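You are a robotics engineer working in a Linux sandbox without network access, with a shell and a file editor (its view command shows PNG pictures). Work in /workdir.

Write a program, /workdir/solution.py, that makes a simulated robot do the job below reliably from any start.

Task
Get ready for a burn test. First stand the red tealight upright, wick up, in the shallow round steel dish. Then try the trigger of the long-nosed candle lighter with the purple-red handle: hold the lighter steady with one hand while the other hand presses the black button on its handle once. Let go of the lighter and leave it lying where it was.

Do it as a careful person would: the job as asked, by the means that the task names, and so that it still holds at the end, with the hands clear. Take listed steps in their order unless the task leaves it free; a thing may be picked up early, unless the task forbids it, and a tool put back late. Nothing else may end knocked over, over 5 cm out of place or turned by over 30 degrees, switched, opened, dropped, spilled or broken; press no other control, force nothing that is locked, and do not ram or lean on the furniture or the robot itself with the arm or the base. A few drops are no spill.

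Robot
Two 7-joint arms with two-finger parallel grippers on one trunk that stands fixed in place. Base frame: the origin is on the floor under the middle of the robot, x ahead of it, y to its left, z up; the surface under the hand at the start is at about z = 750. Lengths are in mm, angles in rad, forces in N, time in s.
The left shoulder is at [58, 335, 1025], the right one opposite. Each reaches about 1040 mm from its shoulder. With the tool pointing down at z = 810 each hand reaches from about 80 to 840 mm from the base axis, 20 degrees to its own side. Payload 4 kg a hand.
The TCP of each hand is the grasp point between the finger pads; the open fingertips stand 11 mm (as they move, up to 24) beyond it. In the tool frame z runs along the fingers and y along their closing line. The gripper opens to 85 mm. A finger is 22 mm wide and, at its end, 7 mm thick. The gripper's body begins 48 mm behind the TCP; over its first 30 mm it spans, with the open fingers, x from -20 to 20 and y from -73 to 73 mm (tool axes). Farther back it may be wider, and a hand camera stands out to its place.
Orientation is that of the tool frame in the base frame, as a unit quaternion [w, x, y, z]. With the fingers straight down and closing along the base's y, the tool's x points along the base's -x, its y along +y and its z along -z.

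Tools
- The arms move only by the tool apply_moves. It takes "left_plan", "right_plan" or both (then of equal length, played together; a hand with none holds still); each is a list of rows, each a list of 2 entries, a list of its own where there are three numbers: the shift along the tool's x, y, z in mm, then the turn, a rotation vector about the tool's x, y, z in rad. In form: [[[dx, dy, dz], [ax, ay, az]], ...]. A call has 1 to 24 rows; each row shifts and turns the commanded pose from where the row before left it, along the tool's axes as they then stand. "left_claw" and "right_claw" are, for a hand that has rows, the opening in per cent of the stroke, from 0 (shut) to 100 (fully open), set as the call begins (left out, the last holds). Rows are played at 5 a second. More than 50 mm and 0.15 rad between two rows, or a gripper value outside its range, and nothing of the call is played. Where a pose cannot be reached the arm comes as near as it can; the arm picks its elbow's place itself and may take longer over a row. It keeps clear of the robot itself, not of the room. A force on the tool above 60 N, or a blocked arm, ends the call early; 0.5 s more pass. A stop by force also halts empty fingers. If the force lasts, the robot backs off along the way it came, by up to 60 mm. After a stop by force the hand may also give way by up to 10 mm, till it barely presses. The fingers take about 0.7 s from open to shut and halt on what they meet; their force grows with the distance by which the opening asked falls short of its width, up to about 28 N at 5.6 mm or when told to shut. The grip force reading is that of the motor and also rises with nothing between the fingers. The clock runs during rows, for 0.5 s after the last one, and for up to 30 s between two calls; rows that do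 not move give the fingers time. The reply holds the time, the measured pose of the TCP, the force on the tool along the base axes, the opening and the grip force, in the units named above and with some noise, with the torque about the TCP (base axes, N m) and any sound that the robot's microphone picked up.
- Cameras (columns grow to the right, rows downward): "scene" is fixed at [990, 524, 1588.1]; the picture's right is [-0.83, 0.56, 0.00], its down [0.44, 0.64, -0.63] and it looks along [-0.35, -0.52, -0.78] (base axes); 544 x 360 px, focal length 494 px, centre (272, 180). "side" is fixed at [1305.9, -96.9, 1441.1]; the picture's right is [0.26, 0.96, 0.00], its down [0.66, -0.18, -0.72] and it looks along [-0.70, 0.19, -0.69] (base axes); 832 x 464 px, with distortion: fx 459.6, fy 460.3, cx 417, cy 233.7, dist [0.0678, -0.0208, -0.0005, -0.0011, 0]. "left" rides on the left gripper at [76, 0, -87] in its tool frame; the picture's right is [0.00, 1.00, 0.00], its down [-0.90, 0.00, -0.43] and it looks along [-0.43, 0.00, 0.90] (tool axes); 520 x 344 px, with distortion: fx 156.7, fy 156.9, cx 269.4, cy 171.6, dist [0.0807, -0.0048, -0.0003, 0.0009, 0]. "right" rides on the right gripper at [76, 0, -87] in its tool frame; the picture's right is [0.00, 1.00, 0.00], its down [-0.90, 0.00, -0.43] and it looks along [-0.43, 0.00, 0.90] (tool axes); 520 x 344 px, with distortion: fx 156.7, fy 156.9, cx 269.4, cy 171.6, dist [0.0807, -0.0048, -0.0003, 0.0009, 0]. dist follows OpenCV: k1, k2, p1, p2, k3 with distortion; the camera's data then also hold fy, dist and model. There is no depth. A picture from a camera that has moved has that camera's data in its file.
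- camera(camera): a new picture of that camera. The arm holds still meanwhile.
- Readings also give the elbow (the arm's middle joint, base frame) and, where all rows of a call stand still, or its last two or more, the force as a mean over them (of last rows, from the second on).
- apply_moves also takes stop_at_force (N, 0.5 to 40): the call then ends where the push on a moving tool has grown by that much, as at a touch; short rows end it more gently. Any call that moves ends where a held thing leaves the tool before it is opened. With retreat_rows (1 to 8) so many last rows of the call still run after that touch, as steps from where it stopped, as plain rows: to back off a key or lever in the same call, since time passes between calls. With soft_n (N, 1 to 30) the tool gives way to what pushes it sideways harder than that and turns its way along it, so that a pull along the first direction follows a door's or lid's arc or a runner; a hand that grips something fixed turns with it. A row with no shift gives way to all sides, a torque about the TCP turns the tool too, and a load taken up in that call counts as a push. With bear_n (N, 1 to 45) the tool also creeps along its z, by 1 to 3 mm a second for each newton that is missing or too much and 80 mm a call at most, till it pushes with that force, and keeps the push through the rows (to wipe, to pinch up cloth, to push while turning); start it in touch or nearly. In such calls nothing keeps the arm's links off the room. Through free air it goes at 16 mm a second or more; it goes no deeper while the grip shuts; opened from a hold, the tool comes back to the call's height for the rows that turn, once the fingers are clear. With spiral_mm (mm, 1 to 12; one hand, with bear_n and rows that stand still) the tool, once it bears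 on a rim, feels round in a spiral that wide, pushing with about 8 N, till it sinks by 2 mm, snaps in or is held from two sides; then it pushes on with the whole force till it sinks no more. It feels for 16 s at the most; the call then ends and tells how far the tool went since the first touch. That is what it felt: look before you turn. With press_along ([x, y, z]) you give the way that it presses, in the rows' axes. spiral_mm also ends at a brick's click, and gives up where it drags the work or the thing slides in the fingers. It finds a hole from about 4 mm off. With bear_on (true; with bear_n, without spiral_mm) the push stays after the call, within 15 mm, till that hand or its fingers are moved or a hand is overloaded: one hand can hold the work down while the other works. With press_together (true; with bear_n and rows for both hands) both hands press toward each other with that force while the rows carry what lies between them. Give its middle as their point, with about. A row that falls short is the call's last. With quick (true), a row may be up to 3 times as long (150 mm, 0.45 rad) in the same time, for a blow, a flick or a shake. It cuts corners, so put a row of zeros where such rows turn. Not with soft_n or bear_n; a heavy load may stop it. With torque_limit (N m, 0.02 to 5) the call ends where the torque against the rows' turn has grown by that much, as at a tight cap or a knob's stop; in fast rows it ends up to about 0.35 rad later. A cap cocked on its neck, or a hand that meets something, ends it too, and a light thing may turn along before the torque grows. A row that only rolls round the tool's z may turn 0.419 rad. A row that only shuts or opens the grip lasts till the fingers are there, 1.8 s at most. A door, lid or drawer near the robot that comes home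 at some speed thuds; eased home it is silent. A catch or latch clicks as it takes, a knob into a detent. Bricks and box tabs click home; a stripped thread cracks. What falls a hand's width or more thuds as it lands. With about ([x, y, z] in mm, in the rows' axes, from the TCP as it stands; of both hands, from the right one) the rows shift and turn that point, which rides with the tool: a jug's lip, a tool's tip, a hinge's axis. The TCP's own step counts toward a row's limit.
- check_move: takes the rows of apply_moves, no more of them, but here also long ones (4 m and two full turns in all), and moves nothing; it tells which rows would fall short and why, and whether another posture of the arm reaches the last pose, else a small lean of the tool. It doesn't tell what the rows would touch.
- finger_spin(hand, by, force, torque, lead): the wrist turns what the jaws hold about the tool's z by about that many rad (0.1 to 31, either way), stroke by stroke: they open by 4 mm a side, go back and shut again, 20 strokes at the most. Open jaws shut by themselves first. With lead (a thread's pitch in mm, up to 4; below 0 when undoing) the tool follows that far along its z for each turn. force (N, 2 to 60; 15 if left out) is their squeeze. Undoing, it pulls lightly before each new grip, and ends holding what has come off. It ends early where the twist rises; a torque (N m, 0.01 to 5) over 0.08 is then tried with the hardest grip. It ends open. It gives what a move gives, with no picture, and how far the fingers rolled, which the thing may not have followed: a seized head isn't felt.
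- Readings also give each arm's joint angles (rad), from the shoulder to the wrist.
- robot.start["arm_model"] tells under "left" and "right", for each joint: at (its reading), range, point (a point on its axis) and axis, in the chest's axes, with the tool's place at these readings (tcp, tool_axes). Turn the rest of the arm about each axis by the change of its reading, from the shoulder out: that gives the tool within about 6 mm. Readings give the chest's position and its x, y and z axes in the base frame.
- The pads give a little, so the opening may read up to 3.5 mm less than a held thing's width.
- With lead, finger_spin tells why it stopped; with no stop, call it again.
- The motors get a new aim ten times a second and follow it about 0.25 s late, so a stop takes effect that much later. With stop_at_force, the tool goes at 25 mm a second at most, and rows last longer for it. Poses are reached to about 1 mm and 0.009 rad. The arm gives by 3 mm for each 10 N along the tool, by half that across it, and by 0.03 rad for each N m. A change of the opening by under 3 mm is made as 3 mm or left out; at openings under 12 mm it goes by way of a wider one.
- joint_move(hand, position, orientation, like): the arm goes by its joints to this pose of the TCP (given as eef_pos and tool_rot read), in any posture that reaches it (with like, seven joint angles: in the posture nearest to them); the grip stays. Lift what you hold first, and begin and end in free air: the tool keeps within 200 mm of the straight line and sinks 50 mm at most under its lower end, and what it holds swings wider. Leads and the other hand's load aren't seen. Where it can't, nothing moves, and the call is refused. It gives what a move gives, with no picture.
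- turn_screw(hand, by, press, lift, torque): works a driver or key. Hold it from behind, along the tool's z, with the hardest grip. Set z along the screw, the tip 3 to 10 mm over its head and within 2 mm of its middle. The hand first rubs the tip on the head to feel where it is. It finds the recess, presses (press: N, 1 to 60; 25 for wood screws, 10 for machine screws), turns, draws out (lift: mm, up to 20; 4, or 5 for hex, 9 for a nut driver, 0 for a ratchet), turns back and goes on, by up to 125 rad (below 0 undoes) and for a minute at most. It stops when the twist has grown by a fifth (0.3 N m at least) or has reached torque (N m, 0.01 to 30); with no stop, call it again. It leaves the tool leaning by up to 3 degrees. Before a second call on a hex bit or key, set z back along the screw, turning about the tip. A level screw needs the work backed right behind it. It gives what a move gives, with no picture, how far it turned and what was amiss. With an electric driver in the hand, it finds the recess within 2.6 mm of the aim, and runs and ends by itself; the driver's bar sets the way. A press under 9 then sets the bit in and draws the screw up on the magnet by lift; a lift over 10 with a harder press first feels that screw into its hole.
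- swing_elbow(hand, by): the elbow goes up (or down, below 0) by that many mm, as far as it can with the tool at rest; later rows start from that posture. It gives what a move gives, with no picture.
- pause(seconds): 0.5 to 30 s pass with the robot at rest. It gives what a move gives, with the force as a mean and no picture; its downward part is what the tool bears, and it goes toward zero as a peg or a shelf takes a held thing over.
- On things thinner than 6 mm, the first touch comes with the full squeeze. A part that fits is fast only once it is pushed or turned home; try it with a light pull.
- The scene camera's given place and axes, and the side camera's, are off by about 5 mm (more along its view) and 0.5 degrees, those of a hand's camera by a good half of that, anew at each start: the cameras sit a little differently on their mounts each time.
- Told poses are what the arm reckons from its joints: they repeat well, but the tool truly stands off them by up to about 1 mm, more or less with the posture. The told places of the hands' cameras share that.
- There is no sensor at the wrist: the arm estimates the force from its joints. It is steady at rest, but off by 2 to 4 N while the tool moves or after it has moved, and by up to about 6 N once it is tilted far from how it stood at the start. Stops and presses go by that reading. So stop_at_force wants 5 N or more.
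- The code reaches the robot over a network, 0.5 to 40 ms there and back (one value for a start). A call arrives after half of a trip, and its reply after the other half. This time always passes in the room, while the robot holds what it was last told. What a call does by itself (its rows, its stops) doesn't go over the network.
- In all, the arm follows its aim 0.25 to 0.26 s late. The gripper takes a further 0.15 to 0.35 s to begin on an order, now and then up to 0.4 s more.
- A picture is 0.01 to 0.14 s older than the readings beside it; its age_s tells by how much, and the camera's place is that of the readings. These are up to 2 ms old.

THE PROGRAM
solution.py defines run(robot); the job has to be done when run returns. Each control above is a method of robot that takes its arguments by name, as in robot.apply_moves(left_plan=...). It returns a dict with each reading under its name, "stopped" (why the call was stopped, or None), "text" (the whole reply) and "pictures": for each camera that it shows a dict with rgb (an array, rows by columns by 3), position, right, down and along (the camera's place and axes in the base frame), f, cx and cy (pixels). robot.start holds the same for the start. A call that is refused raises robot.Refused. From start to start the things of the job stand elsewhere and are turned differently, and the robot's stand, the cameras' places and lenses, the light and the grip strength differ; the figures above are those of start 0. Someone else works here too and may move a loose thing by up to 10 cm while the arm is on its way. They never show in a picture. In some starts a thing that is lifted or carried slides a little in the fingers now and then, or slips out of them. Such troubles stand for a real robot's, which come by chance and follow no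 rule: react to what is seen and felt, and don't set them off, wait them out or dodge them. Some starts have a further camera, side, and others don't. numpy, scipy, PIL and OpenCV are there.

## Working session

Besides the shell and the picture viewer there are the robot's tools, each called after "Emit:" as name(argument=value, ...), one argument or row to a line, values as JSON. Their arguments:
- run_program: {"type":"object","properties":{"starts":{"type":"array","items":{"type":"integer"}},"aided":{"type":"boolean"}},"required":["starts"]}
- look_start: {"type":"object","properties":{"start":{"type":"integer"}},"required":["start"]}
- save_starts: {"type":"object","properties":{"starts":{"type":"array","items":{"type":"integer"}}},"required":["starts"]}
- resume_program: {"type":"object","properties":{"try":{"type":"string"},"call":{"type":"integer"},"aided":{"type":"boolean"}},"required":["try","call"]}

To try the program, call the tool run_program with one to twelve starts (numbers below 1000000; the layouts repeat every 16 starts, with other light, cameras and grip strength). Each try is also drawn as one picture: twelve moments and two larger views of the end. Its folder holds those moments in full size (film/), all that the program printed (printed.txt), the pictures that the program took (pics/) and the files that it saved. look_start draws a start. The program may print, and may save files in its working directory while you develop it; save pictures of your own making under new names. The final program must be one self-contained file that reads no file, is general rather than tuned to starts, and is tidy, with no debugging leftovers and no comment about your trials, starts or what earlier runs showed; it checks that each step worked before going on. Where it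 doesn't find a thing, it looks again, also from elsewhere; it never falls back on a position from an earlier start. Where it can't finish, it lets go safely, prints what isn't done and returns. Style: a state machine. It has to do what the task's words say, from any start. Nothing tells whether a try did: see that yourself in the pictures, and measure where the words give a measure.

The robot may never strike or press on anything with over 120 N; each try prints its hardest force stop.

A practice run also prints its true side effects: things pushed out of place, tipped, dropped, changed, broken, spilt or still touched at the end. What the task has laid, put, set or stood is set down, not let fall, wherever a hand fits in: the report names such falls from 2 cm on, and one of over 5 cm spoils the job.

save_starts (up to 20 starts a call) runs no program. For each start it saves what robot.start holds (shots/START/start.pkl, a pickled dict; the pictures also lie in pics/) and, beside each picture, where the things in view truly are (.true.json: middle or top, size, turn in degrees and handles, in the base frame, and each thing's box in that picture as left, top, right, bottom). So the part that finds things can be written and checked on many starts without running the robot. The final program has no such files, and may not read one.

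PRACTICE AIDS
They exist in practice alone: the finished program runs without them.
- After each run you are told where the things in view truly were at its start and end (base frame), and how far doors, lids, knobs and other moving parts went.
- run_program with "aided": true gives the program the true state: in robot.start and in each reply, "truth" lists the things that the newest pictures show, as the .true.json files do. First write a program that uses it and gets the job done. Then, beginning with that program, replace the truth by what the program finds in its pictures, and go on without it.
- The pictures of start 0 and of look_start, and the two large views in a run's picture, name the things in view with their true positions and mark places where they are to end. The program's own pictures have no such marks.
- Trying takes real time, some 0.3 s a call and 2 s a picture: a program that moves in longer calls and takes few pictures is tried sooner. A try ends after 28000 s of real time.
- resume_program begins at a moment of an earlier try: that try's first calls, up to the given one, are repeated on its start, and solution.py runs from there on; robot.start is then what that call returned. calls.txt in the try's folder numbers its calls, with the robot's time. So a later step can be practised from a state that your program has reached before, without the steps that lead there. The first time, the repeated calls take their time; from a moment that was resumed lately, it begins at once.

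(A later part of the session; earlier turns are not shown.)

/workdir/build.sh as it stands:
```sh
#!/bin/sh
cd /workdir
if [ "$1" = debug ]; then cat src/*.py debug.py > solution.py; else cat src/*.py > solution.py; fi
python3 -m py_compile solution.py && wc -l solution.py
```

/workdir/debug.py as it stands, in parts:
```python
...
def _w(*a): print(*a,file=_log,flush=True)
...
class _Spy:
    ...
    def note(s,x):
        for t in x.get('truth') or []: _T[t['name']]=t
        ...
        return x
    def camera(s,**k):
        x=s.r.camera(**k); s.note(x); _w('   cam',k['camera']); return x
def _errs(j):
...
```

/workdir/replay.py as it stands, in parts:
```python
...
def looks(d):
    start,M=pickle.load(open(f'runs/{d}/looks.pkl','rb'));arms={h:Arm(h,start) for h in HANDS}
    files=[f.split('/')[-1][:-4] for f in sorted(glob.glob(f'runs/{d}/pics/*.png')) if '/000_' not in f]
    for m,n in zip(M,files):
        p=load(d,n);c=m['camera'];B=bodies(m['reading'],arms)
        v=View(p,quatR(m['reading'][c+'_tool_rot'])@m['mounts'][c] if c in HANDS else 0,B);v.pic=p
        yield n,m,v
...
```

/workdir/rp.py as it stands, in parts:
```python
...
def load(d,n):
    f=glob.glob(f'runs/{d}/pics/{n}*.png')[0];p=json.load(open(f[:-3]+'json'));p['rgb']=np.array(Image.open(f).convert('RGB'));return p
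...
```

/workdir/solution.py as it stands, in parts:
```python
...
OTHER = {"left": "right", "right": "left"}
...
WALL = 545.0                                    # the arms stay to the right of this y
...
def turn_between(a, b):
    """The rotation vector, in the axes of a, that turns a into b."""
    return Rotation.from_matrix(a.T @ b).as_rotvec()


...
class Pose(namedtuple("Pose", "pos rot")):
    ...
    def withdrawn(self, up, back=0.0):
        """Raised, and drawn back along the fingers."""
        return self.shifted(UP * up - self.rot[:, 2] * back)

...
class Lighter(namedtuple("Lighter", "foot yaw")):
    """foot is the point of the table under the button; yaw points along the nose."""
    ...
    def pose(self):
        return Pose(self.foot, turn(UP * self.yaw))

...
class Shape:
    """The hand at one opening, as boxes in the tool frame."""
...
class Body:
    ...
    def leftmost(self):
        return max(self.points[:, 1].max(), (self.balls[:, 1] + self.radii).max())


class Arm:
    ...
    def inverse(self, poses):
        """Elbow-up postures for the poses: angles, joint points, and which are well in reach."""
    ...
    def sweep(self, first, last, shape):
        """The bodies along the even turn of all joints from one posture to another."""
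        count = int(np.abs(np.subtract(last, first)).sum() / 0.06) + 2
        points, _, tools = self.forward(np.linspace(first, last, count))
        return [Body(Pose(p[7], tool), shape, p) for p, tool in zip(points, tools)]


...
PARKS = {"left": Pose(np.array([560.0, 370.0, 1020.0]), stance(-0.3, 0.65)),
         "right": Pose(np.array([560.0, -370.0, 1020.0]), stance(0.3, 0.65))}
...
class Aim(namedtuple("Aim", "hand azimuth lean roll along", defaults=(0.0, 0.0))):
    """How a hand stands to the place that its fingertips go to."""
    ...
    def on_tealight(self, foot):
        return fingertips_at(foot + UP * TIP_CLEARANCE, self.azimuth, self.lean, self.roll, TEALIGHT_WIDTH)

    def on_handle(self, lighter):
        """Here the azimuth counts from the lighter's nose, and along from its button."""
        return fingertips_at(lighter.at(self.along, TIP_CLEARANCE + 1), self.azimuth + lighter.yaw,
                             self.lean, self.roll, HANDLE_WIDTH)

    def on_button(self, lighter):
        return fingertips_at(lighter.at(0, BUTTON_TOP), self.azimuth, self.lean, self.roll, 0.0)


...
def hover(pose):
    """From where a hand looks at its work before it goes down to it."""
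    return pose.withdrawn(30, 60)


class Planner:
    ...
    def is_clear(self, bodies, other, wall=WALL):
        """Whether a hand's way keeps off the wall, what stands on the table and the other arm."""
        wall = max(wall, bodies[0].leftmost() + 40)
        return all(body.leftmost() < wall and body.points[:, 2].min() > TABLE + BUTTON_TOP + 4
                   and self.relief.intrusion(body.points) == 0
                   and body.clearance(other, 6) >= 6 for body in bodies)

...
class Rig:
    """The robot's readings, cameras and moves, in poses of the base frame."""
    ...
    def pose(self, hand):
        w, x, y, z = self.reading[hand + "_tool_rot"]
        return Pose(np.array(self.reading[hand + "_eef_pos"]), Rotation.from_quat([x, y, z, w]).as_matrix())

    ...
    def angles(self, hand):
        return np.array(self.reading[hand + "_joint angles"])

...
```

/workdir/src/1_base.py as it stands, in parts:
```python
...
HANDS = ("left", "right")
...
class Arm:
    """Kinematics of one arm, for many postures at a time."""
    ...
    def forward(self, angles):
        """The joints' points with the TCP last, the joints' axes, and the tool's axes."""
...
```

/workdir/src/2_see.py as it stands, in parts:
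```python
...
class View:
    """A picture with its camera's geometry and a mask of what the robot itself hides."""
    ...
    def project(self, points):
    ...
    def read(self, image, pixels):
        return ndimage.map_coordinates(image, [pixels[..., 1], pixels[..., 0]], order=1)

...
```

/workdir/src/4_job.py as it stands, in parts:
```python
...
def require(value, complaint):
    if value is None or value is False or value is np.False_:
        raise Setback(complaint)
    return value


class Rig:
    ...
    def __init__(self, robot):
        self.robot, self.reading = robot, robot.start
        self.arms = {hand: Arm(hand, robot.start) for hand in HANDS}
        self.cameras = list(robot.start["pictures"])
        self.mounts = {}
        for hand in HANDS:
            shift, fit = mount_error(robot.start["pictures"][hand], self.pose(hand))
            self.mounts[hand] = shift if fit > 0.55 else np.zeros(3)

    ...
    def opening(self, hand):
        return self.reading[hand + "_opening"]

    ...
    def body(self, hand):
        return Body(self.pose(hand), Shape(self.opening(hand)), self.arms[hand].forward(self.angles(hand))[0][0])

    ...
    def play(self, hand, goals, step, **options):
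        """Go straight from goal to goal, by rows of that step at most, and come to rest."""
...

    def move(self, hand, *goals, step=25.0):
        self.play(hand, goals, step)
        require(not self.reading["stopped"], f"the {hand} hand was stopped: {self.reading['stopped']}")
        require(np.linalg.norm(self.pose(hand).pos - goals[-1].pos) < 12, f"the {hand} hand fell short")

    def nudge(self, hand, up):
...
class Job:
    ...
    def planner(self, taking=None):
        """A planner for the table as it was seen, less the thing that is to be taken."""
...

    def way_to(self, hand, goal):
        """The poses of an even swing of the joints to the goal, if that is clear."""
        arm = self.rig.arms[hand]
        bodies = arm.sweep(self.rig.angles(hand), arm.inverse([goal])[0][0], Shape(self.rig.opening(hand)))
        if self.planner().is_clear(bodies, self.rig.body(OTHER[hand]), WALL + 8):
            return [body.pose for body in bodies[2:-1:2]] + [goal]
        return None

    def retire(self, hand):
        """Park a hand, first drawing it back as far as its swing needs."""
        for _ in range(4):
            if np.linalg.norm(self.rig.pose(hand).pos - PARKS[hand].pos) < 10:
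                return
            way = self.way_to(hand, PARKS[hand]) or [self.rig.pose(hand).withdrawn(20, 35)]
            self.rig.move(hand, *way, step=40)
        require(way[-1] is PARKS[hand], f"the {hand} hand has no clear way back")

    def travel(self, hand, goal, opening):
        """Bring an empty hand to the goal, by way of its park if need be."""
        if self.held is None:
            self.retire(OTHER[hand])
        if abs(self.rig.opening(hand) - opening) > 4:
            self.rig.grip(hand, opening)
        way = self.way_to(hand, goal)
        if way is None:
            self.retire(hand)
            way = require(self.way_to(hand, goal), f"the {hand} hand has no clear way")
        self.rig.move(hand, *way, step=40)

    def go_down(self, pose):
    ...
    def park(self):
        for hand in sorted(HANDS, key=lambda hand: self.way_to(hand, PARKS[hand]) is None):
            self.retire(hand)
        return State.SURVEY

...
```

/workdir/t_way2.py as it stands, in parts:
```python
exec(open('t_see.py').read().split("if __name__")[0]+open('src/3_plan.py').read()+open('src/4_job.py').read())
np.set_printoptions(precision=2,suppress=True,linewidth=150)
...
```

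Emit:
run_program(
  starts=[1001,1003],
  aided=true,
)

```text
start 1001: the program ran to its end; ended at 173 s after 80 calls; force stops 0; side effects: none; picture: runs/020_start1001/film.png
truly, at the start (base frame, mm): tealight middle [865.0, 247.0, 757.0], turned -47.0 degrees; burn dish top [794.0, -270.0, 754.0], turned 32.0 degrees; candle lighter middle [723.0, 96.0, 763.0], turned -66.0 degrees; lighter button middle [716.0, 111.0, 779.0], slid to -0.0 (shut 0.0, open 3.0); steel test dish middle [794.0, -270.0, 757.0], turned 32.0 degrees; spent tealight cup middle [880.0, 93.0, 757.0], turned -90.0 degrees
truly, at the end (base frame, mm): tealight middle [792.0, -270.0, 761.0], turned -113.0 degrees; burn dish top [794.0, -270.0, 754.0], turned 32.0 degrees; candle lighter middle [723.0, 96.0, 763.0], turned -66.0 degrees; lighter button middle [717.0, 111.0, 779.0], slid to -0.0 (shut 0.0, open 3.0); steel test dish middle [794.0, -270.0, 757.0], turned 32.0 degrees
truly, parts that move: lighter button slides from 0 (shut) to 3 (open) mm: -0 at the start, -0 to 3 on the way, -0 at the end; open box left side flap turns from 90 (shut) to 0 (open) degrees: 7 at the start, 7 to 7 on the way, 7 at the end; open box left corner flap turns from 90 (shut) to 0 (open) degrees: 2 at the start, 2 to 2 on the way, 2 at the end; open box lid turns from 90 (shut) to 0 (open) degrees: -0 at the start, -0 to -0 on the way, -0 at the end; open box tuck flap turns from 90 (shut) to 0 (open) degrees: 14 at the start, 14 to 14 on the way, 14 at the end; open box back wall turns from 90 (shut) to 0 (open) degrees: 0 at the start, 0 to 0 on the way, 0 at the end; open box right corner flap turns from 90 (shut) to 0 (open) degrees: 42 at the start, 42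 to 42 on the way, 42 at the end; bottom blank left front corner flap turns from 90 (shut) to 0 (open) degrees: 0 at the start, 0 to 0 on the way, 0 at the end
REACH_LIGHTER: the left hand was stopped: stopped in row 5 (left hand): the arm was blocked (upper arm on something outside); the commanded pose is now the measured one
REACH_LIGHTER: the left hand has no clear way
Done.

start 1003: the program ran to its end; ended at 152 s after 71 calls; force stops 0; side effects: none; picture: runs/020_start1003/film.png
truly, at the start (base frame, mm): tealight middle [812.0, 187.0, 757.0], turned 0.0 degrees; burn dish top [867.0, -84.0, 754.0], turned 162.0 degrees; candle lighter middle [601.0, 139.0, 763.0], turned -98.0 degrees; lighter button middle [603.0, 156.0, 779.0], slid to -0.0 (shut 0.0, open 3.0)
truly, at the end (base frame, mm): tealight middle [868.0, -82.0, 761.0], turned -3.0 degrees; burn dish top [867.0, -84.0, 754.0], turned 162.0 degrees; candle lighter middle [602.0, 139.0, 763.0], turned -97.0 degrees; lighter button middle [604.0, 155.0, 779.0], slid to -0.0 (shut 0.0, open 3.0); open box left side flap middle [837.0, 346.0, 755.0], turned to 7.0 degrees (shut 90.0, open 0.0); third blank locking flap middle [855.0, -345.0, 755.0], turned to -0.0 degrees (shut 90.0, open 0.0); bottom blank locking flap middle [851.0, -345.0, 751.0], turned to -0.0 degrees (shut 90.0, open 0.0); second blank locking flap middle [853.0, -341.0, 753.0], turned to -0.0 degrees (shut 90.0, open 0.0); top blank locking flap middle [857.0, -343.0, 757.0], turned to -0.0 degrees (shut 90.0, open 0.0); open box left corner flap middle [868.0, 231.0, 786.0], turned to 2.0 degrees (shut 90.0, open 0.0); top blank rim fold middle [893.0, -343.0, 757.0], turned to -0.0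 degrees (shut 90.0, open 0.0); spent tealight cup middle [780.0, 119.0, 757.0], turned -90.0 degrees
truly, parts that move: lighter button slides from 0 (shut) to 3 (open) mm: -0 at the start, -0 to 3 on the way, -0 at the end; open box left side flap turns from 90 (shut) to 0 (open) degrees: 7 at the start, 7 to 7 on the way, 7 at the end; open box left corner flap turns from 90 (shut) to 0 (open) degrees: 2 at the start, 2 to 2 on the way, 2 at the end; second blank locking flap turns from 90 (shut) to 0 (open) degrees: -0 at the start, -0 to -0 on the way, -0 at the end; top blank locking flap turns from 90 (shut) to 0 (open) degrees: -0 at the start, -0 to -0 on the way, -0 at the end; bottom blank locking flap turns from 90 (shut) to 0 (open) degrees: -0 at the start, -0 to -0 on the way, -0 at the end; third blank locking flap turns from 90 (shut) to 0 (open) degrees: -0 at the start, -0 to -0 on the way, -0 at the end; top blank rim fold turns from 90 (shut) to 0 (open) degrees: -0 at the start, -0 to -0 on the way, -0 at the end
REACH_LIGHTER: the left hand has no clear way
Done.
```

```bash
cd /workdir && grep -v "^   cam" runs/020_start1001/log.txt | sed -E 's/ F \[[^]]*\]//' | cut -c1-230 | head -75; python3 - <<'EOF'
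import pickle
for d in ('020_start1001','020_start1003'):
    s,M=pickle.load(open(f'/workdir/runs/{d}/looks.pkl','rb'))
    print(s['chest position'],s['chest axes'],s['left_elbow'],s['left_joint angles'])
    for m in M:
        if m['camera']=='scene': print(m['state'],m['reading']['left_elbow'],m['reading']['left_joint angles'],m['reading']['right_elbow'],m['reading']['right_joint angles'])
EOF
```

```text
PARK
   mv 6.2 l 23 {} [522.5, 266.1, 969.6] op 85.2 q [-0.57  0.44 -0.72  1.75  0.02  0.86  1.66]   
   mv 11.1 l 22 {} [560.3, 370.0, 1020.2] op 85.2 q [-0.73  0.21 -0.52  1.97 -0.49  0.47  0.93]   
   mv 16.4 r 23 {} [537.6, -208.2, 1008.3] op 85.2 q [-0.27  0.36 -0.46  1.65 -0.15  0.94  1.73]   
   mv 21.5 r 23 {} [560.0, -370.0, 1019.8] op 85.2 q [-0.49  0.18 -0.23  1.97 -0.63  0.51  1.06]   
  => SURVEY 0.5s  TNone DNone LNone   
SURVEY
  => REACH_TEALIGHT 0.6s  T[-4.16 -1.29] D[-3. -2.] L[-3.72 -0.12] -1.4   
REACH_TEALIGHT
   mv 23.8 l 1 {'left_claw': 68.23529411764706} [560.3, 370.0, 1020.2] op 58.5 q [-0.73  0.21 -0.52  1.97 -0.49  0.47  0.93]   
   mv 29.4 l 23 {} [601.9, 363.2, 928.2] op 58.5 q [-0.17  0.44 -0.09  1.79 -0.06  0.53  0.16]   
   mv 34.5 l 23 {} [697.3, 341.6, 863.9] op 58.5 q [ 0.36  0.73  0.39  1.61  0.13  0.41 -0.46]   
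   mv 39.6 l 23 {} [806.2, 222.5, 843.1] op 58.5 q [ 0.78  1.09  0.81  1.45 -0.02  0.14 -0.94]   
  => GRIP_TEALIGHT 0.9s  T[-1.08 -1.3 ] D[-3. -2.] L[-3.72 -0.12] -1.4 ('left', array([0.39, 0.9 , 0.  , 0.  ]))  
GRIP_TEALIGHT
   mv 44.3 l 20 {'stop_at_force': 8.0} [853.0, 242.9, 775.7] op 58.5 q [ 0.67  1.26  0.77  1.27 -0.04  0.12 -0.95]   
   mv 45.5 l 3 {'stop_at_force': 8.0} [854.5, 241.4, 775.1] op 58.5 q [ 0.67  1.27  0.78  1.27 -0.05  0.12 -0.96]   
   mv 46.6 l 1 {'left_claw': 40.588235294117645} [854.5, 241.3, 775.1] op 37.2 q [ 0.67  1.27  0.78  1.27 -0.05  0.12 -0.96]   
  => CARRY_TEALIGHT 0.1s  T[-0.85  0.04] D[-3. -2.] L[-3.72 -0.12] -1.4   
CARRY_TEALIGHT
   mv 51.4 l 19 {} [785.3, -12.2, 801.7] op 36.9 q [ 0.85  1.11  0.56  1.38  0.1  -0.07 -0.74]   
   mv 55.5 l 18 {} [782.9, -264.6, 800.6] op 36.9 q [ 0.63  1.34 -0.22  0.67  0.49  0.26 -0.3 ]   
  => STAND_TEALIGHT 0.4s  T[ 72.15 517.04] D[-3. -2.] L[-3.72 -0.12] -1.4 ('left', array([-0.69,  0.9 ,  0.  ,  0.  ]))  
STAND_TEALIGHT
   mv 56.9 l 4 {} [782.1, -263.7, 791.0] op 36.9 q [ 0.63  1.35 -0.21  0.67  0.48  0.24 -0.3 ]   
   mv 59.6 l 11 {'stop_at_force': 6} [783.0, -262.9, 779.0] op 36.9 q [ 0.63  1.37 -0.19  0.68  0.48  0.21 -0.32]   
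   mv 60.8 l 1 {'left_claw': 63.52941176470588} [783.0, -262.8, 777.9] op 54.3 q [ 0.63  1.37 -0.19  0.68  0.48  0.21 -0.32]   
   mv 63.3 l 10 {} [746.8, -232.5, 844.8] op 54.3 q [ 0.64  1.13 -0.09  1.01  0.46  0.1  -0.39]   
  => CHECK_TEALIGHT 0.1s  T[-1.  0.] D[-3.  0.] L[-3.72 -0.12] -1.4   
CHECK_TEALIGHT
  => PARK 0.1s  T[-2.25  0.65] D[-3.  0.] L[-3.72 -0.12] -1.4   
PARK
   mv 68.3 l 18 {} [786.7, 62.6, 924.9] op 54.3 q [ 0.16  0.82 -0.3   1.33  0.44  0.29 -0.17]   
   mv 72.6 l 18 {} [686.6, 279.7, 985.0] op 54.3 q [-0.43  0.54 -0.62  1.67  0.34  0.41  0.08]   
   mv 76.6 l 17 {} [562.7, 370.1, 1020.8] op 54.3 q [-1.12  0.35 -1.07  1.94  0.06  0.43  0.44]   
  => SURVEY 0.8s  T[-2.25  0.65] D[-3.  0.] L[-3.72 -0.12] -1.4   
SURVEY
  => REACH_LIGHTER 0.6s  T[0.95 2.04] D[-3. -2.] L[-2.09 -1.1 ] -1.0   
REACH_LIGHTER
   mv 78.9 l 1 {'left_claw': 56.470588235294116} [562.5, 369.7, 1020.8] op 48.3 q [-1.12  0.35 -1.07  1.94  0.06  0.43  0.44]   
   mv 84.1 l 22 {} [627.6, 305.4, 953.2] op 48.3 q [-0.84  0.74 -1.01  1.68  0.26  0.59  0.61]   
   mv 86.4 l 22 {} [638.0, 290.1, 943.9] op 48.3 q [-0.76  0.75 -0.94  1.64  0.18  0.61  0.74] stopped in row 5 (left hand): the arm was blocked (upper arm on something outside); the commanded pose is now the measured one  
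  !!  Setback('the left hand was stopped: stopped in row 5 (left hand): the arm was blocked (upper arm on something outside); the commanded pose is now the measured one')  T[0.95 2.04] D[-3. -2.] L[-2.09 -1.1 ] -1.0
RECOVER
PARK
   mv 90.5 l 15 {} [585.0, 323.4, 959.9] op 48.3 q [-0.82  0.54 -0.88  1.82  0.12  0.54  0.57]   
   mv 93.8 l 14 {} [559.9, 369.6, 1019.7] op 48.3 q [-1.1   0.32 -1.01  1.96 -0.07  0.41  0.55]   
  => SURVEY 0.6s  T[0.95 2.04] D[-3. -2.] L[-2.09 -1.1 ] -1.0   
  => SURVEY 0.6s  T[0.95 2.04] D[-3. -2.] L[-2.09 -1.1 ] -1.0   
SURVEY
  => REACH_LIGHTER 0.6s  T[0.65 2.29] D[-3. -2.] L[-2.23 -0.09] -0.4   
REACH_LIGHTER
  !!  Setback('the left hand has no clear way')  T[0.65 2.29] D[-3. -2.] L[-2.23 -0.09] -0.4
RECOVER
PARK
  => SURVEY 0.4s  T[0.65 2.29] D[-3. -2.] L[-2.23 -0.09] -0.4   
  => SURVEY 0.4s  T[0.65 2.29] D[-3. -2.] L[-2.23 -0.09] -0.4   
SURVEY
  => REACH_LIGHTER 0.6s  T[0.85 2.24] D[-3. -2.] L[-2.18 -0.73] -1.1   
REACH_LIGHTER
   mv 101.8 l 19 {} [623.2, 327.2, 990.5] op 48.3 q [-0.62  0.48 -0.59  1.68 -0.19  0.64 -0.27]   
   mv 106.3 l 19 {} [666.3, 261.2, 926.9] op 48.3 q [-0.19  0.67 -0.23  1.41 -0.26  0.84 -1.17]   
   mv 111.2 l 18 {} [680.6, 189.1, 866.8] op 48.3 q [ 0.13  0.84  0.02  1.18 -0.26  1.02 -1.97]   
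  => GRIP_LIGHTER 1.0s  T[0.85 2.24] D[-3. -2.] L[ 0.28 -0.88] -0.4 ('left', array([  0.  ,   0.24,   3.14, -68.  ]))  None
GRIP_LIGHTER
   mv 116.8 l 21 {'stop_at_force': 8.0} [688.2, 174.2, 781.4] op 48.3 q [ 0.15  0.97  0.02  1.21 -0.29  0.86 -1.95]   
   mv 118.0 l 3 {'stop_at_force': 8.0} [688.3, 174.9, 778.7] op 48.3 q [ 0.15  0.98  0.02  1.21 -0.29  0.85 -1.94]   
   mv 119.9 l 1 {'left_claw': 24.11764705882353} [688.2, 174.9, 778.6] op 24.0 q [ 0.15  0.98  0.02  1.21 -0.29  0.85 -1.94]   
  => REACH_BUTTON 0.1s  T[0.85 2.24] D[-3. -2.] L[-1.35  0.04] 0.5   
REACH_BUTTON
   mv 121.9 r 1 {'right_claw': 0.0} [560.1, -370.0, 1019.5] op 0.0 q [-0.49  0.18 -0.23  1.97 -0.63  0.51  1.06]   
   mv 125.7 r 15 {} [699.6, -153.0, 979.3] op 0.0 q [-0.12  0.64 -0.31  1.41 -0.41  0.69  1.03]   
   mv 129.3 r 15 {} [704.5, 73.2, 887.1] op 0.0 q [ 0.24  1.01 -0.33  0.96 -0.26  0.83  1.06]   
  => PRESS_BUTTON 0.7s  T[0.85 2.24] D[-3. -2.] L[-0.5  -0.43] 0.5 ('left', array([  0.  ,   0.24,   3.14, -68.  ])) ('right', array([1.3, 0.6, 0. , 0. ])) 
PRESS_BUTTON
[0.2, 0.1, 1024.9] [[1.0, -0.0002, 0.0], [0.0002, 1.0, 0.0], [0.0, 0.0, 1.0]] [281.0, 437.1, 1366.1] [-0.419, 0.635, -0.908, 1.496, 0.511, 1.26, 2.592]
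survey [119.0, 390.9, 1436.8] [-0.728, 0.209, -0.518, 1.967, -0.49, 0.469, 0.929] [124.0, -371.0, 1439.0] [-0.49, 0.185, -0.23, 1.974, -0.634, 0.513, 1.061]
survey [111.9, 458.9, 1422.1] [-1.124, 0.351, -1.068, 1.944, 0.058, 0.431, 0.436] [124.0, -371.0, 1439.0] [-0.49, 0.185, -0.23, 1.972, -0.634, 0.513, 1.061]
survey [110.9, 447.0, 1425.9] [-1.096, 0.319, -1.007, 1.962, -0.065, 0.415, 0.552] [124.0, -371.0, 1439.0] [-0.49, 0.185, -0.23, 1.972, -0.634, 0.513, 1.061]
survey [110.9, 447.0, 1425.9] [-1.096, 0.319, -1.007, 1.962, -0.065, 0.415, 0.552] [124.0, -371.0, 1439.0] [-0.49, 0.185, -0.23, 1.972, -0.634, 0.513, 1.061]
survey [110.0, 444.9, 1426.0] [-1.094, 0.316, -1.007, 1.962, -0.058, 0.415, 0.539] [122.2, -371.0, 1439.0] [-0.513, 0.182, -0.26, 1.972, -0.616, 0.508, 1.042]
[0.1, -0.0, 1024.9] [[1.0, -0.0002, 0.0], [0.0002, 1.0, 0.0], [0.0, 0.0, 1.0]] [182.0, 492.9, 1393.0] [-0.878, 0.518, -1.393, 1.641, 0.517, 1.424, 2.567]
survey [115.2, 415.0, 1433.0] [-0.923, 0.251, -0.763, 1.962, -0.328, 0.442, 0.789] [120.9, -380.0, 1437.8] [-0.606, 0.194, -0.367, 1.972, -0.574, 0.492, 1.007]
survey [115.1, 415.0, 1433.0] [-0.923, 0.251, -0.763, 1.962, -0.328, 0.442, 0.791] [118.9, -397.9, 1435.9] [-0.785, 0.222, -0.583, 1.96, -0.452, 0.471, 0.906]
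survey [115.1, 415.0, 1433.0] [-0.923, 0.251, -0.763, 1.962, -0.328, 0.442, 0.791] [118.9, -397.9, 1435.9] [-0.785, 0.223, -0.583, 1.96, -0.452, 0.471, 0.906]
survey [115.1, 415.7, 1432.9] [-0.934, 0.255, -0.78, 1.962, -0.302, 0.44, 0.757] [118.9, -393.0, 1437.0] [-0.74, 0.213, -0.529, 1.96, -0.494, 0.478, 0.942]
```

```bash
cd /workdir && grep -rl "joint_move\|swing_elbow" --include=*.py . | head; cat > elb.py <<'EOF'
import re,glob,pickle,sys,numpy as np
exec(open('src/1_base.py').read())
S0=pickle.load(open('shots/0/start.pkl','rb'));A={h[0]:Arm(h,S0) for h in HANDS}
for f in sorted(glob.glob('runs/%s*/log.txt'%(sys.argv[1] if len(sys.argv)>1 else '0'))):
    best=(0,'',None);st='';q3={'l':[],'r':[]}
    for line in open(f):
        if re.match('[A-Z_]+$',line.strip()): st=line.strip()
        m=re.match(r'\s+mv \S+ (\w) .* q \[([^]]*)\]',line)
        if m:
            q=np.array(m[2].split(),float);q3[m[1]].append(q[2])
            if m[1]=='l':
                e=A['l'].forward(q)[0][0,3]
                if e[1]>best[0]: best=(e[1],st,q)
    if best[2] is not None: print(f.split('/')[1],'%.0f'%best[0],best[1],best[2][:4],'q3 l %.1f..%.1f'%(min(q3['l']),max(q3['l'])),'r %.1f..%.1f'%(min(q3['r']),max(q3['r'])) if q3['r'] else '')
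EOF
python3 elb.py 0 | tail -52
```

```text
005_start0 405 REACH_BUTTON [-0.32  0.56 -0.52  1.54] q3 l -0.6..-0.4 r -1.0..0.5
005_start8 457 REACH_LIGHTER [-0.44  0.75 -0.72  1.45] q3 l -0.9..-0.2 r -1.1..-0.2
006_start1 375 PRESS_BUTTON [-0.54  0.19 -0.28  1.99] q3 l -0.4..0.1 r -1.2..0.2
006_start13 423 PARK [-0.67  0.35 -0.83  1.74] q3 l -0.8..0.3 r -0.5..0.1
006_start3 377 PRESS_BUTTON [-0.23  0.45 -0.06  1.56] q3 l -0.3..0.3 r -1.0..0.8
006_start8 448 REACH_LIGHTER [-0.45  0.67 -0.71  1.64] q3 l -0.9..-0.2 r -1.1..-0.1
007_start11 426 PARK [-0.58  0.41 -0.7   1.75] q3 l -0.7..0.1 r -0.6..0.5
007_start12 474 PARK [-0.61  0.62 -0.95  1.59] q3 l -0.9..0.3 r -0.4..0.3
007_start4 436 PRESS_BUTTON [-1.03  0.3  -0.92  1.96] q3 l -0.9..-0.1 r -1.0..0.8
007_start9 529 REACH_LIGHTER [-0.58  1.   -0.8   1.51] q3 l -0.8..0.8 r -1.1..0.1
011_start11 532 RELEASE_LIGHTER [-0.56  1.08 -0.7   1.2 ] q3 l -0.7..-0.5 r -0.6..0.5
011_start2 429 PARK [-1.02  0.28 -0.88  1.96] q3 l -0.9..0.7 r -0.6..0.1
011_start5 394 PARK [-0.45  0.33 -0.58  1.73] q3 l -0.6..0.0 r -1.1..0.6
011_start6 494 PARK [-0.7   0.63 -1.12  1.61] q3 l -1.1..-0.7 r -0.4..0.6
011_start7 426 REACH_TEALIGHT [-0.48  0.49 -0.36  1.57] q3 l -0.6..0.1 r -1.0..-0.7
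012_start10 498 PARK [-0.83  0.56 -1.29  1.71] q3 l -1.3..0.2 r -0.4..0.1
012_start14 394 REACH_BUTTON [-0.31  0.48 -0.47  1.66] q3 l -0.6..-0.3 r -0.9..0.3
012_start15 386 PARK [-0.69  0.2  -0.47  1.98] q3 l -0.5..0.7 r -1.0..0.2
012_start20 400 REACH_TEALIGHT [-0.27  0.62 -0.26  1.43] q3 l -0.5..0.2 r -1.3..0.7
015_start21 379 PARK [-0.33  0.33 -0.47  1.7 ] q3 l -0.5..0.1 r -0.5..0.8
015_start26 588 PARK [ 1.76 -0.69  0.94  1.74] q3 l 0.4..1.9 r -0.4..0.5
015_start31 381 PARK [-0.35  0.33 -0.48  1.69] q3 l -0.5..0.1 r -0.9..0.4
015_start35 411 REACH_BUTTON [-0.31  0.63 -0.41  1.34] q3 l -0.7..-0.3 r -1.0..0.8
016_start18 418 PARK [-0.63  0.35 -0.78  1.77] q3 l -0.8..0.3 r -0.7..0.1
016_start23 387 REACH_TEALIGHT [-0.29  0.45 -0.16  1.61] q3 l -0.5..0.3 r -1.0..-0.7
016_start28 388 PRESS_BUTTON [-0.23  0.58 -0.25  1.39] q3 l -0.5..0.5 r -0.8..0.1
016_start37 386 SEARCH [-0.69  0.2  -0.46  1.97] q3 l -0.5..0.2 r -1.2..0.1
017_start34 492 PARK [-0.69  0.63 -1.11  1.61] q3 l -1.1..0.5 r -0.5..0.4
017_start42 374 PARK [-0.37  0.26 -0.39  1.72] q3 l -0.4..0.5 r -0.4..0.1
017_start47 383 PARK [-0.64  0.2  -0.4   1.97] q3 l -0.4..0.8 r -0.2..0.9
017_start53 406 PARK [-0.44  0.41 -0.52  1.68] q3 l -0.5..0.2 r -1.3..0.0
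018_start24 377 REACH_LIGHTER [-0.18  0.59 -0.38  1.69] q3 l -0.5..0.1 r -0.7..-0.0
018_start30 403 REACH_BUTTON [-0.35  0.49 -0.52  1.66] q3 l -0.6..-0.4 r -0.9..-0.1
018_start44 531 PARK [-0.77  0.74 -1.23  1.71] q3 l -1.2..0.1 r -0.6..0.2
018_start58 446 PARK [-0.56  0.52 -1.05  1.6 ] q3 l -1.1..0.3 r -0.6..0.2
020_start1001 544 REACH_LIGHTER [-0.84  0.74 -1.01  1.68] q3 l -1.1..0.8 r -0.5..-0.2
020_start1003 479 PARK [-0.83  0.49 -1.18  1.75] q3 l -1.2..-0.1 r -0.6..0.1
```

```bash
cd /workdir && cp -r src src_v1 && cat src/*.py > solution.py && cat >> solution.py <<'EOF'


def run(robot):
    np.set_printoptions(precision=2, suppress=True, linewidth=200)
    rig = Rig(robot)
    def jm(hand, pose, show=False):
        like = rig.arms[hand].inverse([pose])[0][0]
        x, y, z, w = Rotation.from_matrix(pose.rot).as_quat()
        t = rig.reading['t']; q0 = rig.angles(hand)
        try:
            rig.reading = robot.joint_move(hand=hand, position=pose.pos.tolist(), orientation=[w, x, y, z], like=like.tolist())
        except robot.Refused as e:
            print('refused', e); return
        print(hand, 'dt %.1f' % (rig.reading['t'] - t), 'maxdq %.2f' % np.abs(like - q0).max(), 'dq', rig.angles(hand) - like, 'dp', rig.pose(hand).pos - pose.pos, 'dr', turn_between(rig.pose(hand).rot, pose.rot), rig.reading['stopped'], rig.reading[hand + '_elbow'], rig.reading[hand+'_contact_force'])
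        if show: print(rig.reading['text'])
    jm('left', PARKS['left'], True); jm('right', PARKS['right'])
    jm('left', PARKS['left'])
    L = Lighter(np.array([716., 111, 750]), np.radians(-66))
    h = hover(Aim('left', 0.0, 0.24, np.pi, -68.).on_handle(L))
    jm('left', h)
    jm('left', PARKS['left'])
    h2 = hover(Aim('left', 0.39, 0.9).on_tealight(np.array([865., 247, 750])))
    jm('left', h2)
    jm('left', hover(Aim('left', -0.69, 0.9).on_tealight(np.array([794., -270, 754]))))
    jm('left', PARKS['left'])
    jm('left', h)
    jm('right', hover(Aim('right', 1.3, 0.6).on_button(L)))
    jm('right', PARKS['right'])
    jm('left', PARKS['left'])
EOF
```

```text
(no output)
```

Emit:
run_program(
  starts=[1001],
  aided=true,
)

```text
start 1001: the program ran to its end; ended at 78 s after 12 calls; force stops 0; side effects: none; picture: runs/021_start1001/film.png
truly, at the start (base frame, mm): tealight middle [865.0, 247.0, 757.0], turned -47.0 degrees; burn dish top [794.0, -270.0, 754.0], turned 32.0 degrees; candle lighter middle [723.0, 96.0, 763.0], turned -66.0 degrees; lighter button middle [716.0, 111.0, 779.0], slid to -0.0 (shut 0.0, open 3.0); steel test dish middle [794.0, -270.0, 757.0], turned 32.0 degrees; spent tealight cup middle [880.0, 93.0, 757.0], turned -90.0 degrees
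truly, at the end (base frame, mm): tealight middle [865.0, 247.0, 757.0], turned -47.0 degrees; burn dish top [794.0, -270.0, 754.0], turned 32.0 degrees; candle lighter middle [723.0, 96.0, 763.0], turned -66.0 degrees; lighter button middle [716.0, 111.0, 779.0], slid to -0.0 (shut 0.0, open 3.0); steel test dish middle [794.0, -270.0, 757.0], turned 32.0 degrees
truly, parts that move: lighter button slides from 0 (shut) to 3 (open) mm: -0 at the start, -0 to -0 on the way, -0 at the end; open box left corner flap turns from 90 (shut) to 0 (open) degrees: 2 at the start, 2 to 2 on the way, 2 at the end; open box left side flap turns from 90 (shut) to 0 (open) degrees: 7 at the start, 7 to 7 on the way, 7 at the end; open box back wall turns from 90 (shut) to 0 (open) degrees: 0 at the start, 0 to 0 on the way, 0 at the end; open box lid turns from 90 (shut) to 0 (open) degrees: -0 at the start, -0 to -0 on the way, -0 at the end; open box tuck flap turns from 90 (shut) to 0 (open) degrees: 14 at the start, 14 to 14 on the way, 14 at the end; open box right corner flap turns from 90 (shut) to 0 (open) degrees: 42 at the start, 42 to 42 on the way, 42 at the end; second blank locking flap turns from 90 (shut) to 0 (open) degrees: -0 at the start, -0 to -0 on the way, -0 at the end
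1  0.02  0.01 -0.02] dp [ 0.1 -0.3  0.4] dr [ 0.  0. -0.] None [125.2, 369.0, 1438.9] [-0.7, -0.5, 0.4]
t: 5.7
left_eef_pos: [560.1, 369.7, 1020.4]
left_tool_rot: [0.048, 0.938, -0.143, 0.314]
left_contact_force: [-0.7, -0.5, 0.4]
left_moment: [0.08, -0.15, -0.19]
left_opening: 85.2
left_grasp_force: 0.1
left_joint angles: [-0.468, 0.183, -0.208, 1.969, -0.63, 0.52, 1.054]
left_elbow: [125.2, 369.0, 1438.9]
right_eef_pos: [522.4, -149.1, 1025.5]
right_tool_rot: [0.0, 0.0, 1.0, 0.0]
right_contact_force: [0.7, 0.7, -0.4]
right_moment: [-0.02, 0.12, -0.01]
right_opening: 85.2
right_grasp_force: 0.2
right_joint angles: [0.002, 0.546, -0.642, 1.299, 0.321, 1.4, 2.513]
right_elbow: [275.1, -336.0, 1386.1]
chest position: [0.2, 0.1, 1024.9]
chest axes: [[1.0, 0.0, 0.0], [0.0, 1.0, 0.0], [0.0, 0.0, 1.0]]
right dt 4.9 maxdq 1.44 dq [-0.   -0.    0.    0.   -0.01 -0.    0.01] dp [-0.2 -0.2 -0.3] dr [ 0. -0.  0.] None [124.0, -368.0, 1439.1] [0.5, 1.1, 0.5]
left dt 0.7 maxdq 0.02 dq [-0.    0.   -0.01 -0.01  0.02  0.01 -0.02] dp [ 0.1 -0.3  0.2] dr [ 0.  0. -0.] None [125.2, 369.0, 1438.9] [-1.1, 0.1, 1.6]
left dt 9.8 maxdq 3.16 dq [ 0.02 -0.01  0.03  0.01 -0.03 -0.    0.02] dp [-0.56  0.07  0.15] dr [ 0.  0. -0.] None [374.9, 322.0, 1303.9] [0.6, 1.6, -1.5]
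left dt 9.9 maxdq 3.16 dq [-0.03  0.   -0.04  0.    0.01 -0.01 -0.01] dp [0.1 0.3 0.2] dr [-0. -0.  0.] None [123.0, 371.0, 1439.0] [1.0, -0.6, -0.9]
left dt 9.7 maxdq 3.13 dq [ 0.01 -0.    0.02 -0.   -0.02 -0.02  0.  ] dp [-0.04 -0.03 -0.61] dr [0. 0. 0.] None [399.1, 246.0, 1260.0] [-1.1, 0.6, -0.6]
left dt 4.9 maxdq 1.43 dq [ 0.   -0.    0.    0.    0.03  0.   -0.03] dp [-0.52 -0.39 -0.51] dr [-0. -0.  0.] None [378.1, 117.1, 1201.0] [2.2, -0.5, -0.9]
left dt 5.6 maxdq 1.73 dq [-0.02  0.   -0.02 -0.    0.01 -0.   -0.01] dp [ 0.2 -0.2  0.1] dr [-0.  0. -0.] None [124.2, 370.0, 1439.0] [1.7, -0.3, -1.2]
left dt 9.8 maxdq 3.17 dq [ 0.02 -0.    0.04  0.   -0.04  0.    0.03] dp [-0.36 -0.03  0.05] dr [-0.  0. -0.] None [374.9, 321.0, 1303.9] [0.5, 0.1, 0.0]
right dt 3.4 maxdq 1.02 dq [-0.01  0.   -0.03  0.    0.03 -0.01 -0.02] dp [0.11 0.11 0.25] dr [ 0. -0. -0.] None [401.1, -236.9, 1254.0] [0.0, 0.8, 0.8]
right dt 3.3 maxdq 1.02 dq [ 0.02 -0.    0.03  0.   -0.01  0.    0.01] dp [-0.2 -0.8  0.9] dr [ 0.01 -0.    0.  ] None [124.1, -365.9, 1439.0] [-1.0, 0.7, 0.0]
left dt 9.8 maxdq 3.15 dq [-0.    0.   -0.01 -0.    0.01  0.   -0.01] dp [ 0.  -0.4  0.6] dr [-0.  0. -0.] None [124.0, 369.0, 1439.1] [1.4, -0.6, -0.1]
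```

```bash
cd /workdir && python3 - <<'EOF'
def sub(path, old, new):
    s = open(path).read()
    assert s.count(old) == 1, (path, old, s.count(old))
    open(path, "w").write(s.replace(old, new))

sub("src/4_job.py",
'''    def move(self, hand, *goals, step=25.0):
        self.play(hand, goals, step)
        require(not self.reading["stopped"], f"the {hand} hand was stopped: {self.reading['stopped']}")
        require(np.linalg.norm(self.pose(hand).pos - goals[-1].pos) < 12, f"the {hand} hand fell short")
''',
'''    def check_arrival(self, hand, goal):
        require(not self.reading["stopped"], f"the {hand} hand was stopped: {self.reading['stopped']}")
        require(np.linalg.norm(self.pose(hand).pos - goal.pos) < 12, f"the {hand} hand fell short")

    def move(self, hand, *goals, step=25.0):
        self.play(hand, goals, step)
        self.check_arrival(hand, goals[-1])

    def swing(self, hand, posture):
        """Turn the joints evenly to a posture. Unlike rows, this sets the elbow's place too."""
        legs = int(np.abs(posture - self.angles(hand)).max() / 0.9) + 1
        for angles in np.linspace(self.angles(hand), posture, legs + 1)[1:]:
            points, _, tools = self.arms[hand].forward(angles)
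            goal = Pose(points[0, 7], tools[0])
            quaternion = np.roll(Rotation.from_matrix(goal.rot).as_quat(), 1)
            try:
                self.reading = self.robot.joint_move(hand=hand, position=goal.pos.tolist(),
                                                     orientation=quaternion.tolist(), like=angles.tolist())
            except self.robot.Refused:
                self.play(hand, [goal], 40.0)
            self.check_arrival(hand, goal)
''')
sub("src/4_job.py",
'''    def way_to(self, hand, goal):
        """The poses of an even swing of the joints to the goal, if that is clear."""
        arm = self.rig.arms[hand]
        bodies = arm.sweep(self.rig.angles(hand), arm.inverse([goal])[0][0], Shape(self.rig.opening(hand)))
        if self.planner().is_clear(bodies, self.rig.body(OTHER[hand]), WALL + 8):
            return [body.pose for body in bodies[2:-1:2]] + [goal]
        return None

    def retire(self, hand):
        """Park a hand, first drawing it back as far as its swing needs."""
        for _ in range(4):
            if np.linalg.norm(self.rig.pose(hand).pos - PARKS[hand].pos) < 10:
                return
            way = self.way_to(hand, PARKS[hand]) or [self.rig.pose(hand).withdrawn(20, 35)]
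            self.rig.move(hand, *way, step=40)
        require(way[-1] is PARKS[hand], f"the {hand} hand has no clear way back")
''',
'''    def swing_to(self, hand, goal):
        """The arm's posture at the goal, if an even swing of the joints to it is clear."""
        arm = self.rig.arms[hand]
        posture = arm.inverse([goal])[0][0]
        bodies = arm.sweep(self.rig.angles(hand), posture, Shape(self.rig.opening(hand)))
        return posture if self.planner().is_clear(bodies, self.rig.body(OTHER[hand]), WALL + 8) else None

    def retire(self, hand):
        """Park a hand, first drawing it back as far as its swing needs."""
        if np.linalg.norm(self.rig.pose(hand).pos - PARKS[hand].pos) < 10:
            return
        for _ in range(3):
            if self.swing_to(hand, PARKS[hand]) is not None:
                break
            self.rig.move(hand, self.rig.pose(hand).withdrawn(20, 35))
        self.rig.swing(hand, require(self.swing_to(hand, PARKS[hand]), f"the {hand} hand has no clear way back"))
''')
sub("src/4_job.py",
'''        way = self.way_to(hand, goal)
        if way is None:
            self.retire(hand)
            way = require(self.way_to(hand, goal), f"the {hand} hand has no clear way")
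        self.rig.move(hand, *way, step=40)
''',
'''        if self.swing_to(hand, goal) is None:
            self.retire(hand)
        self.rig.swing(hand, require(self.swing_to(hand, goal), f"the {hand} hand has no clear way"))
''')
sub("src/4_job.py", "key=lambda hand: self.way_to(hand, PARKS[hand]) is None", "key=lambda hand: self.swing_to(hand, PARKS[hand]) is None")
sub("debug.py",
'''    def camera(s,**k):
''',
'''    def joint_move(s,**k):
        h=k['hand']
        try: x=s.r.joint_move(**k)
        except s.Refused as e: _w('   REFUSED',h,np.array(k['position']),e); raise
        s.note(x); _w('   mv %.1f'%x['t'],h[0],'J',x[h+'_eef_pos'],'dq %.2f'%np.abs(np.subtract(x[h+'_joint angles'],k['like'])).max(),'op',x[h+'_opening'],'q',np.array(x[h+'_joint angles']),x['stopped'] or '',x.get('heard') or '')
        return x
    def camera(s,**k):
''')
EOF
./build.sh && cat > t_wall.py <<'EOF'
import pickle,glob
exec(open('solution.py').read())
np.set_printoptions(precision=2,suppress=True,linewidth=200)
S=[(f,pickle.load(open(f,'rb'))) for f in sorted(glob.glob('shots/*/start.pkl'),key=lambda f:int(f.split('/')[1]))]+[(f,pickle.load(open(f,'rb'))[0]) for f in sorted(glob.glob('runs/0[12]*/looks.pkl'))]
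for f,s in S:
    a=Arm('left',s);q=np.array(s['left_joint angles'])
    B=a.sweep(q,a.inverse([PARKS['left']])[0][0],Shape(85))
    print(f.split('/')[1],'start %.0f max %.0f | hand %.0f->%.0f | elbow %.0f->%.0f'%(B[0].leftmost(),max(b.leftmost() for b in B),B[0].points[:,1].max(),max(b.points[:,1].max() for b in B),B[0].balls[16,1],max(b.balls[16,1] for b in B)),np.array(s['left_eef_pos']))
EOF
python3 t_wall.py
```

```text
1216 solution.py
0 start 464 max 491 | hand 330->463 | elbow 398->398 [ 481.7  252.2 1066.9]
1 start 401 max 491 | hand 204->463 | elbow 317->373 [528.5 125.8 978.4]
2 start 506 max 506 | hand 398->463 | elbow 440->440 [539.3 320.2 975.3]
3 start 437 max 491 | hand 363->463 | elbow 371->372 [ 462.9  284.8 1021.2]
4 start 628 max 628 | hand 628->628 | elbow 363->368 [330.2 550.2 995. ]
5 start 453 max 491 | hand 303->463 | elbow 387->387 [ 494.7  224.2 1031.6]
6 start 569 max 569 | hand 408->463 | elbow 503->503 [ 532.4  330.3 1009.9]
7 start 644 max 644 | hand 644->644 | elbow 359->368 [ 315.2  566.3 1067.8]
8 start 471 max 492 | hand 253->463 | elbow 405->405 [514.6 174.7 995.3]
9 start 408 max 494 | hand 408->490 | elbow 232->368 [533.6 330.5 974.9]
10 start 577 max 577 | hand 395->463 | elbow 511->511 [ 442.   316.9 1064.1]
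11 start 502 max 502 | hand 364->463 | elbow 436->436 [528.7 286.4 984.3]
12 start 544 max 544 | hand 396->463 | elbow 478->478 [564.3 317.1 968.2]
13 start 498 max 498 | hand 357->463 | elbow 432->432 [ 466.3  278.5 1064. ]
14 start 452 max 491 | hand 303->463 | elbow 386->387 [493.7 225.5 978. ]
15 start 613 max 613 | hand 613->613 | elbow 350->368 [ 342.6  534.4 1031.8]
16 start 630 max 636 | hand 411->463 | elbow 564->570 [ 429.9  333.  1056.3]
17 start 648 max 648 | hand 648->648 | elbow 356->373 [ 469.4  570.2 1072.7]
18 start 494 max 494 | hand 344->463 | elbow 428->428 [ 473.8  265.8 1038.5]
19 start 567 max 567 | hand 370->463 | elbow 501->501 [555.4 291.7 986. ]
011_start11 start 502 max 502 | hand 364->463 | elbow 436->436 [528.7 286.4 984.3]
011_start2 start 506 max 506 | hand 398->463 | elbow 440->440 [539.3 320.2 975.3]
011_start5 start 453 max 491 | hand 303->463 | elbow 387->387 [ 494.7  224.2 1031.6]
011_start6 start 569 max 569 | hand 408->463 | elbow 503->503 [ 532.4  330.3 1009.9]
011_start7 start 644 max 644 | hand 644->644 | elbow 359->368 [ 315.2  566.3 1067.8]
012_start10 start 577 max 577 | hand 395->463 | elbow 511->511 [ 442.   316.9 1064.1]
012_start14 start 452 max 491 | hand 303->463 | elbow 386->387 [493.7 225.5 978. ]
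012_start15 start 613 max 613 | hand 613->613 | elbow 350->368 [ 342.6  534.4 1031.8]
012_start20 start 629 max 629 | hand 629->629 | elbow 362->368 [ 330.4  550.2 1025.8]
015_start21 start 424 max 492 | hand 268->463 | elbow 358->375 [ 509.5  189.9 1022.8]
015_start26 start 603 max 637 | hand 355->463 | elbow 537->571 [ 466.9  277.2 1019.7]
015_start31 start 426 max 491 | hand 270->463 | elbow 360->375 [ 508.4  192.2 1044.7]
015_start35 start 457 max 491 | hand 280->463 | elbow 391->392 [ 504.5  202.7 1018.6]
016_start18 start 494 max 494 | hand 344->463 | elbow 428->428 [ 473.8  265.8 1038.5]
016_start23 start 430 max 491 | hand 280->463 | elbow 364->375 [ 504.7  201.8 1035.4]
016_start28 start 450 max 491 | hand 323->463 | elbow 384->384 [ 484.6  244.6 1016.8]
016_start37 start 414 max 491 | hand 259->463 | elbow 348->373 [ 512.5  180.7 1022.4]
017_start34 start 568 max 568 | hand 405->463 | elbow 502->502 [ 534.8  327.2 1006. ]
017_start42 start 436 max 491 | hand 334->463 | elbow 370->372 [ 479.3  256.1 1063. ]
017_start47 start 404 max 492 | hand 227->463 | elbow 338->369 [ 436.   149.  1068.7]
017_start53 start 470 max 491 | hand 355->463 | elbow 404->404 [571.1 276.5 966.3]
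018_start24 start 405 max 491 | hand 229->463 | elbow 339->369 [ 434.6  150.9 1057.5]
018_start30 start 439 max 491 | hand 263->463 | elbow 373->381 [ 511.1  184.9 1023.8]
018_start44 start 616 max 616 | hand 433->463 | elbow 550->550 [516.5 355.4 965.3]
018_start58 start 503 max 503 | hand 305->463 | elbow 437->437 [ 494.   227.  1057.3]
020_start1001 start 503 max 503 | hand 352->463 | elbow 437->437 [534.4 274.4 964.2]
020_start1003 start 559 max 559 | hand 398->463 | elbow 493->493 [ 440.   319.4 1040.8]
```

```bash
cd /workdir && ls shots/17/pics shots/9/pics && python3 - <<'EOF'
exec(open('rp.py').read())
def marks(p,pts,z=2):
    v=View(p);im=cv2.resize(p['rgb'],None,fx=z,fy=z,interpolation=cv2.INTER_CUBIC)
    im=np.uint8(255*(im/255)**0.7)
    for t,q in pts:
        c=tuple(np.int32(v.project(np.array(q,float))*z));cv2.circle(im,c,4,(255,0,0),-1);cv2.putText(im,t,c,0,0.5,(255,255,0),1)
    return im
pts=[('%d,%d'%(x,y),(x,y,750)) for x in (500,700,900) for y in (500,600,700)]+[('E',(265,535,1330))]
ims=[marks(load('019_start1001','041_side'),pts,1.5)]
ims.append(marks(pickle.load(open('shots/17/start.pkl','rb'))['pictures'].get('side',pickle.load(open('shots/17/start.pkl','rb'))['pictures']['scene']),pts,1.5)) if False else None
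EOF
python3 - <<'EOF'
import os;os.chdir('/workdir')
exec(open('rp.py').read())
def marks(p,pts,z=2):
    v=View(p);im=cv2.resize(p['rgb'],None,fx=z,fy=z,interpolation=cv2.INTER_CUBIC)
    im=np.uint8(255*(im/255)**0.7)
    for t,q in pts:
        c=tuple(int(k) for k in v.project(np.array(q,float))*z);cv2.circle(im,c,3,(255,0,0),-1);cv2.putText(im,t,c,0,0.4,(255,255,0),1)
    return im
pts=[('%d,%d'%(x,y),(x,y,750)) for x in (500,700,900) for y in (500,600,700)]+[('E',(265,535,1330))]
A=[marks(load('019_start1001',n),pts,1) for n in ('044_side','041_scene','043_left','000_left')]
H=max(a.shape[0] for a in A)
W=np.zeros((464+360,832+544,3),np.uint8)
def put(a,y,x): W[y:y+a.shape[0],x:x+a.shape[1]]=a
put(A[0],0,0);put(A[1],0,832);put(A[2],464,0);put(A[3],464,560)
Image.fromarray(W).save('wall.png');print([a.shape for a in A])
EOF
```

```text
shots/17/pics:
000_left.json
000_left.png
000_left.true.json
000_right.json
000_right.png
000_right.true.json
000_scene.json
000_scene.png
000_scene.true.json
000_side.json
000_side.png
000_side.true.json

shots/9/pics:
000_left.json
000_left.png
000_left.true.json
000_right.json
000_right.png
000_right.true.json
000_scene.json
000_scene.png
000_scene.true.json
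000_side.json
000_side.png
000_side.true.json
[(464, 832, 3), (360, 544, 3), (344, 520, 3), (344, 520, 3)]Traceback (most recent call last):
  File "<stdin>", line 9, in <module>
  File "<string>", line 7, in load
IndexError: list index out of range
```

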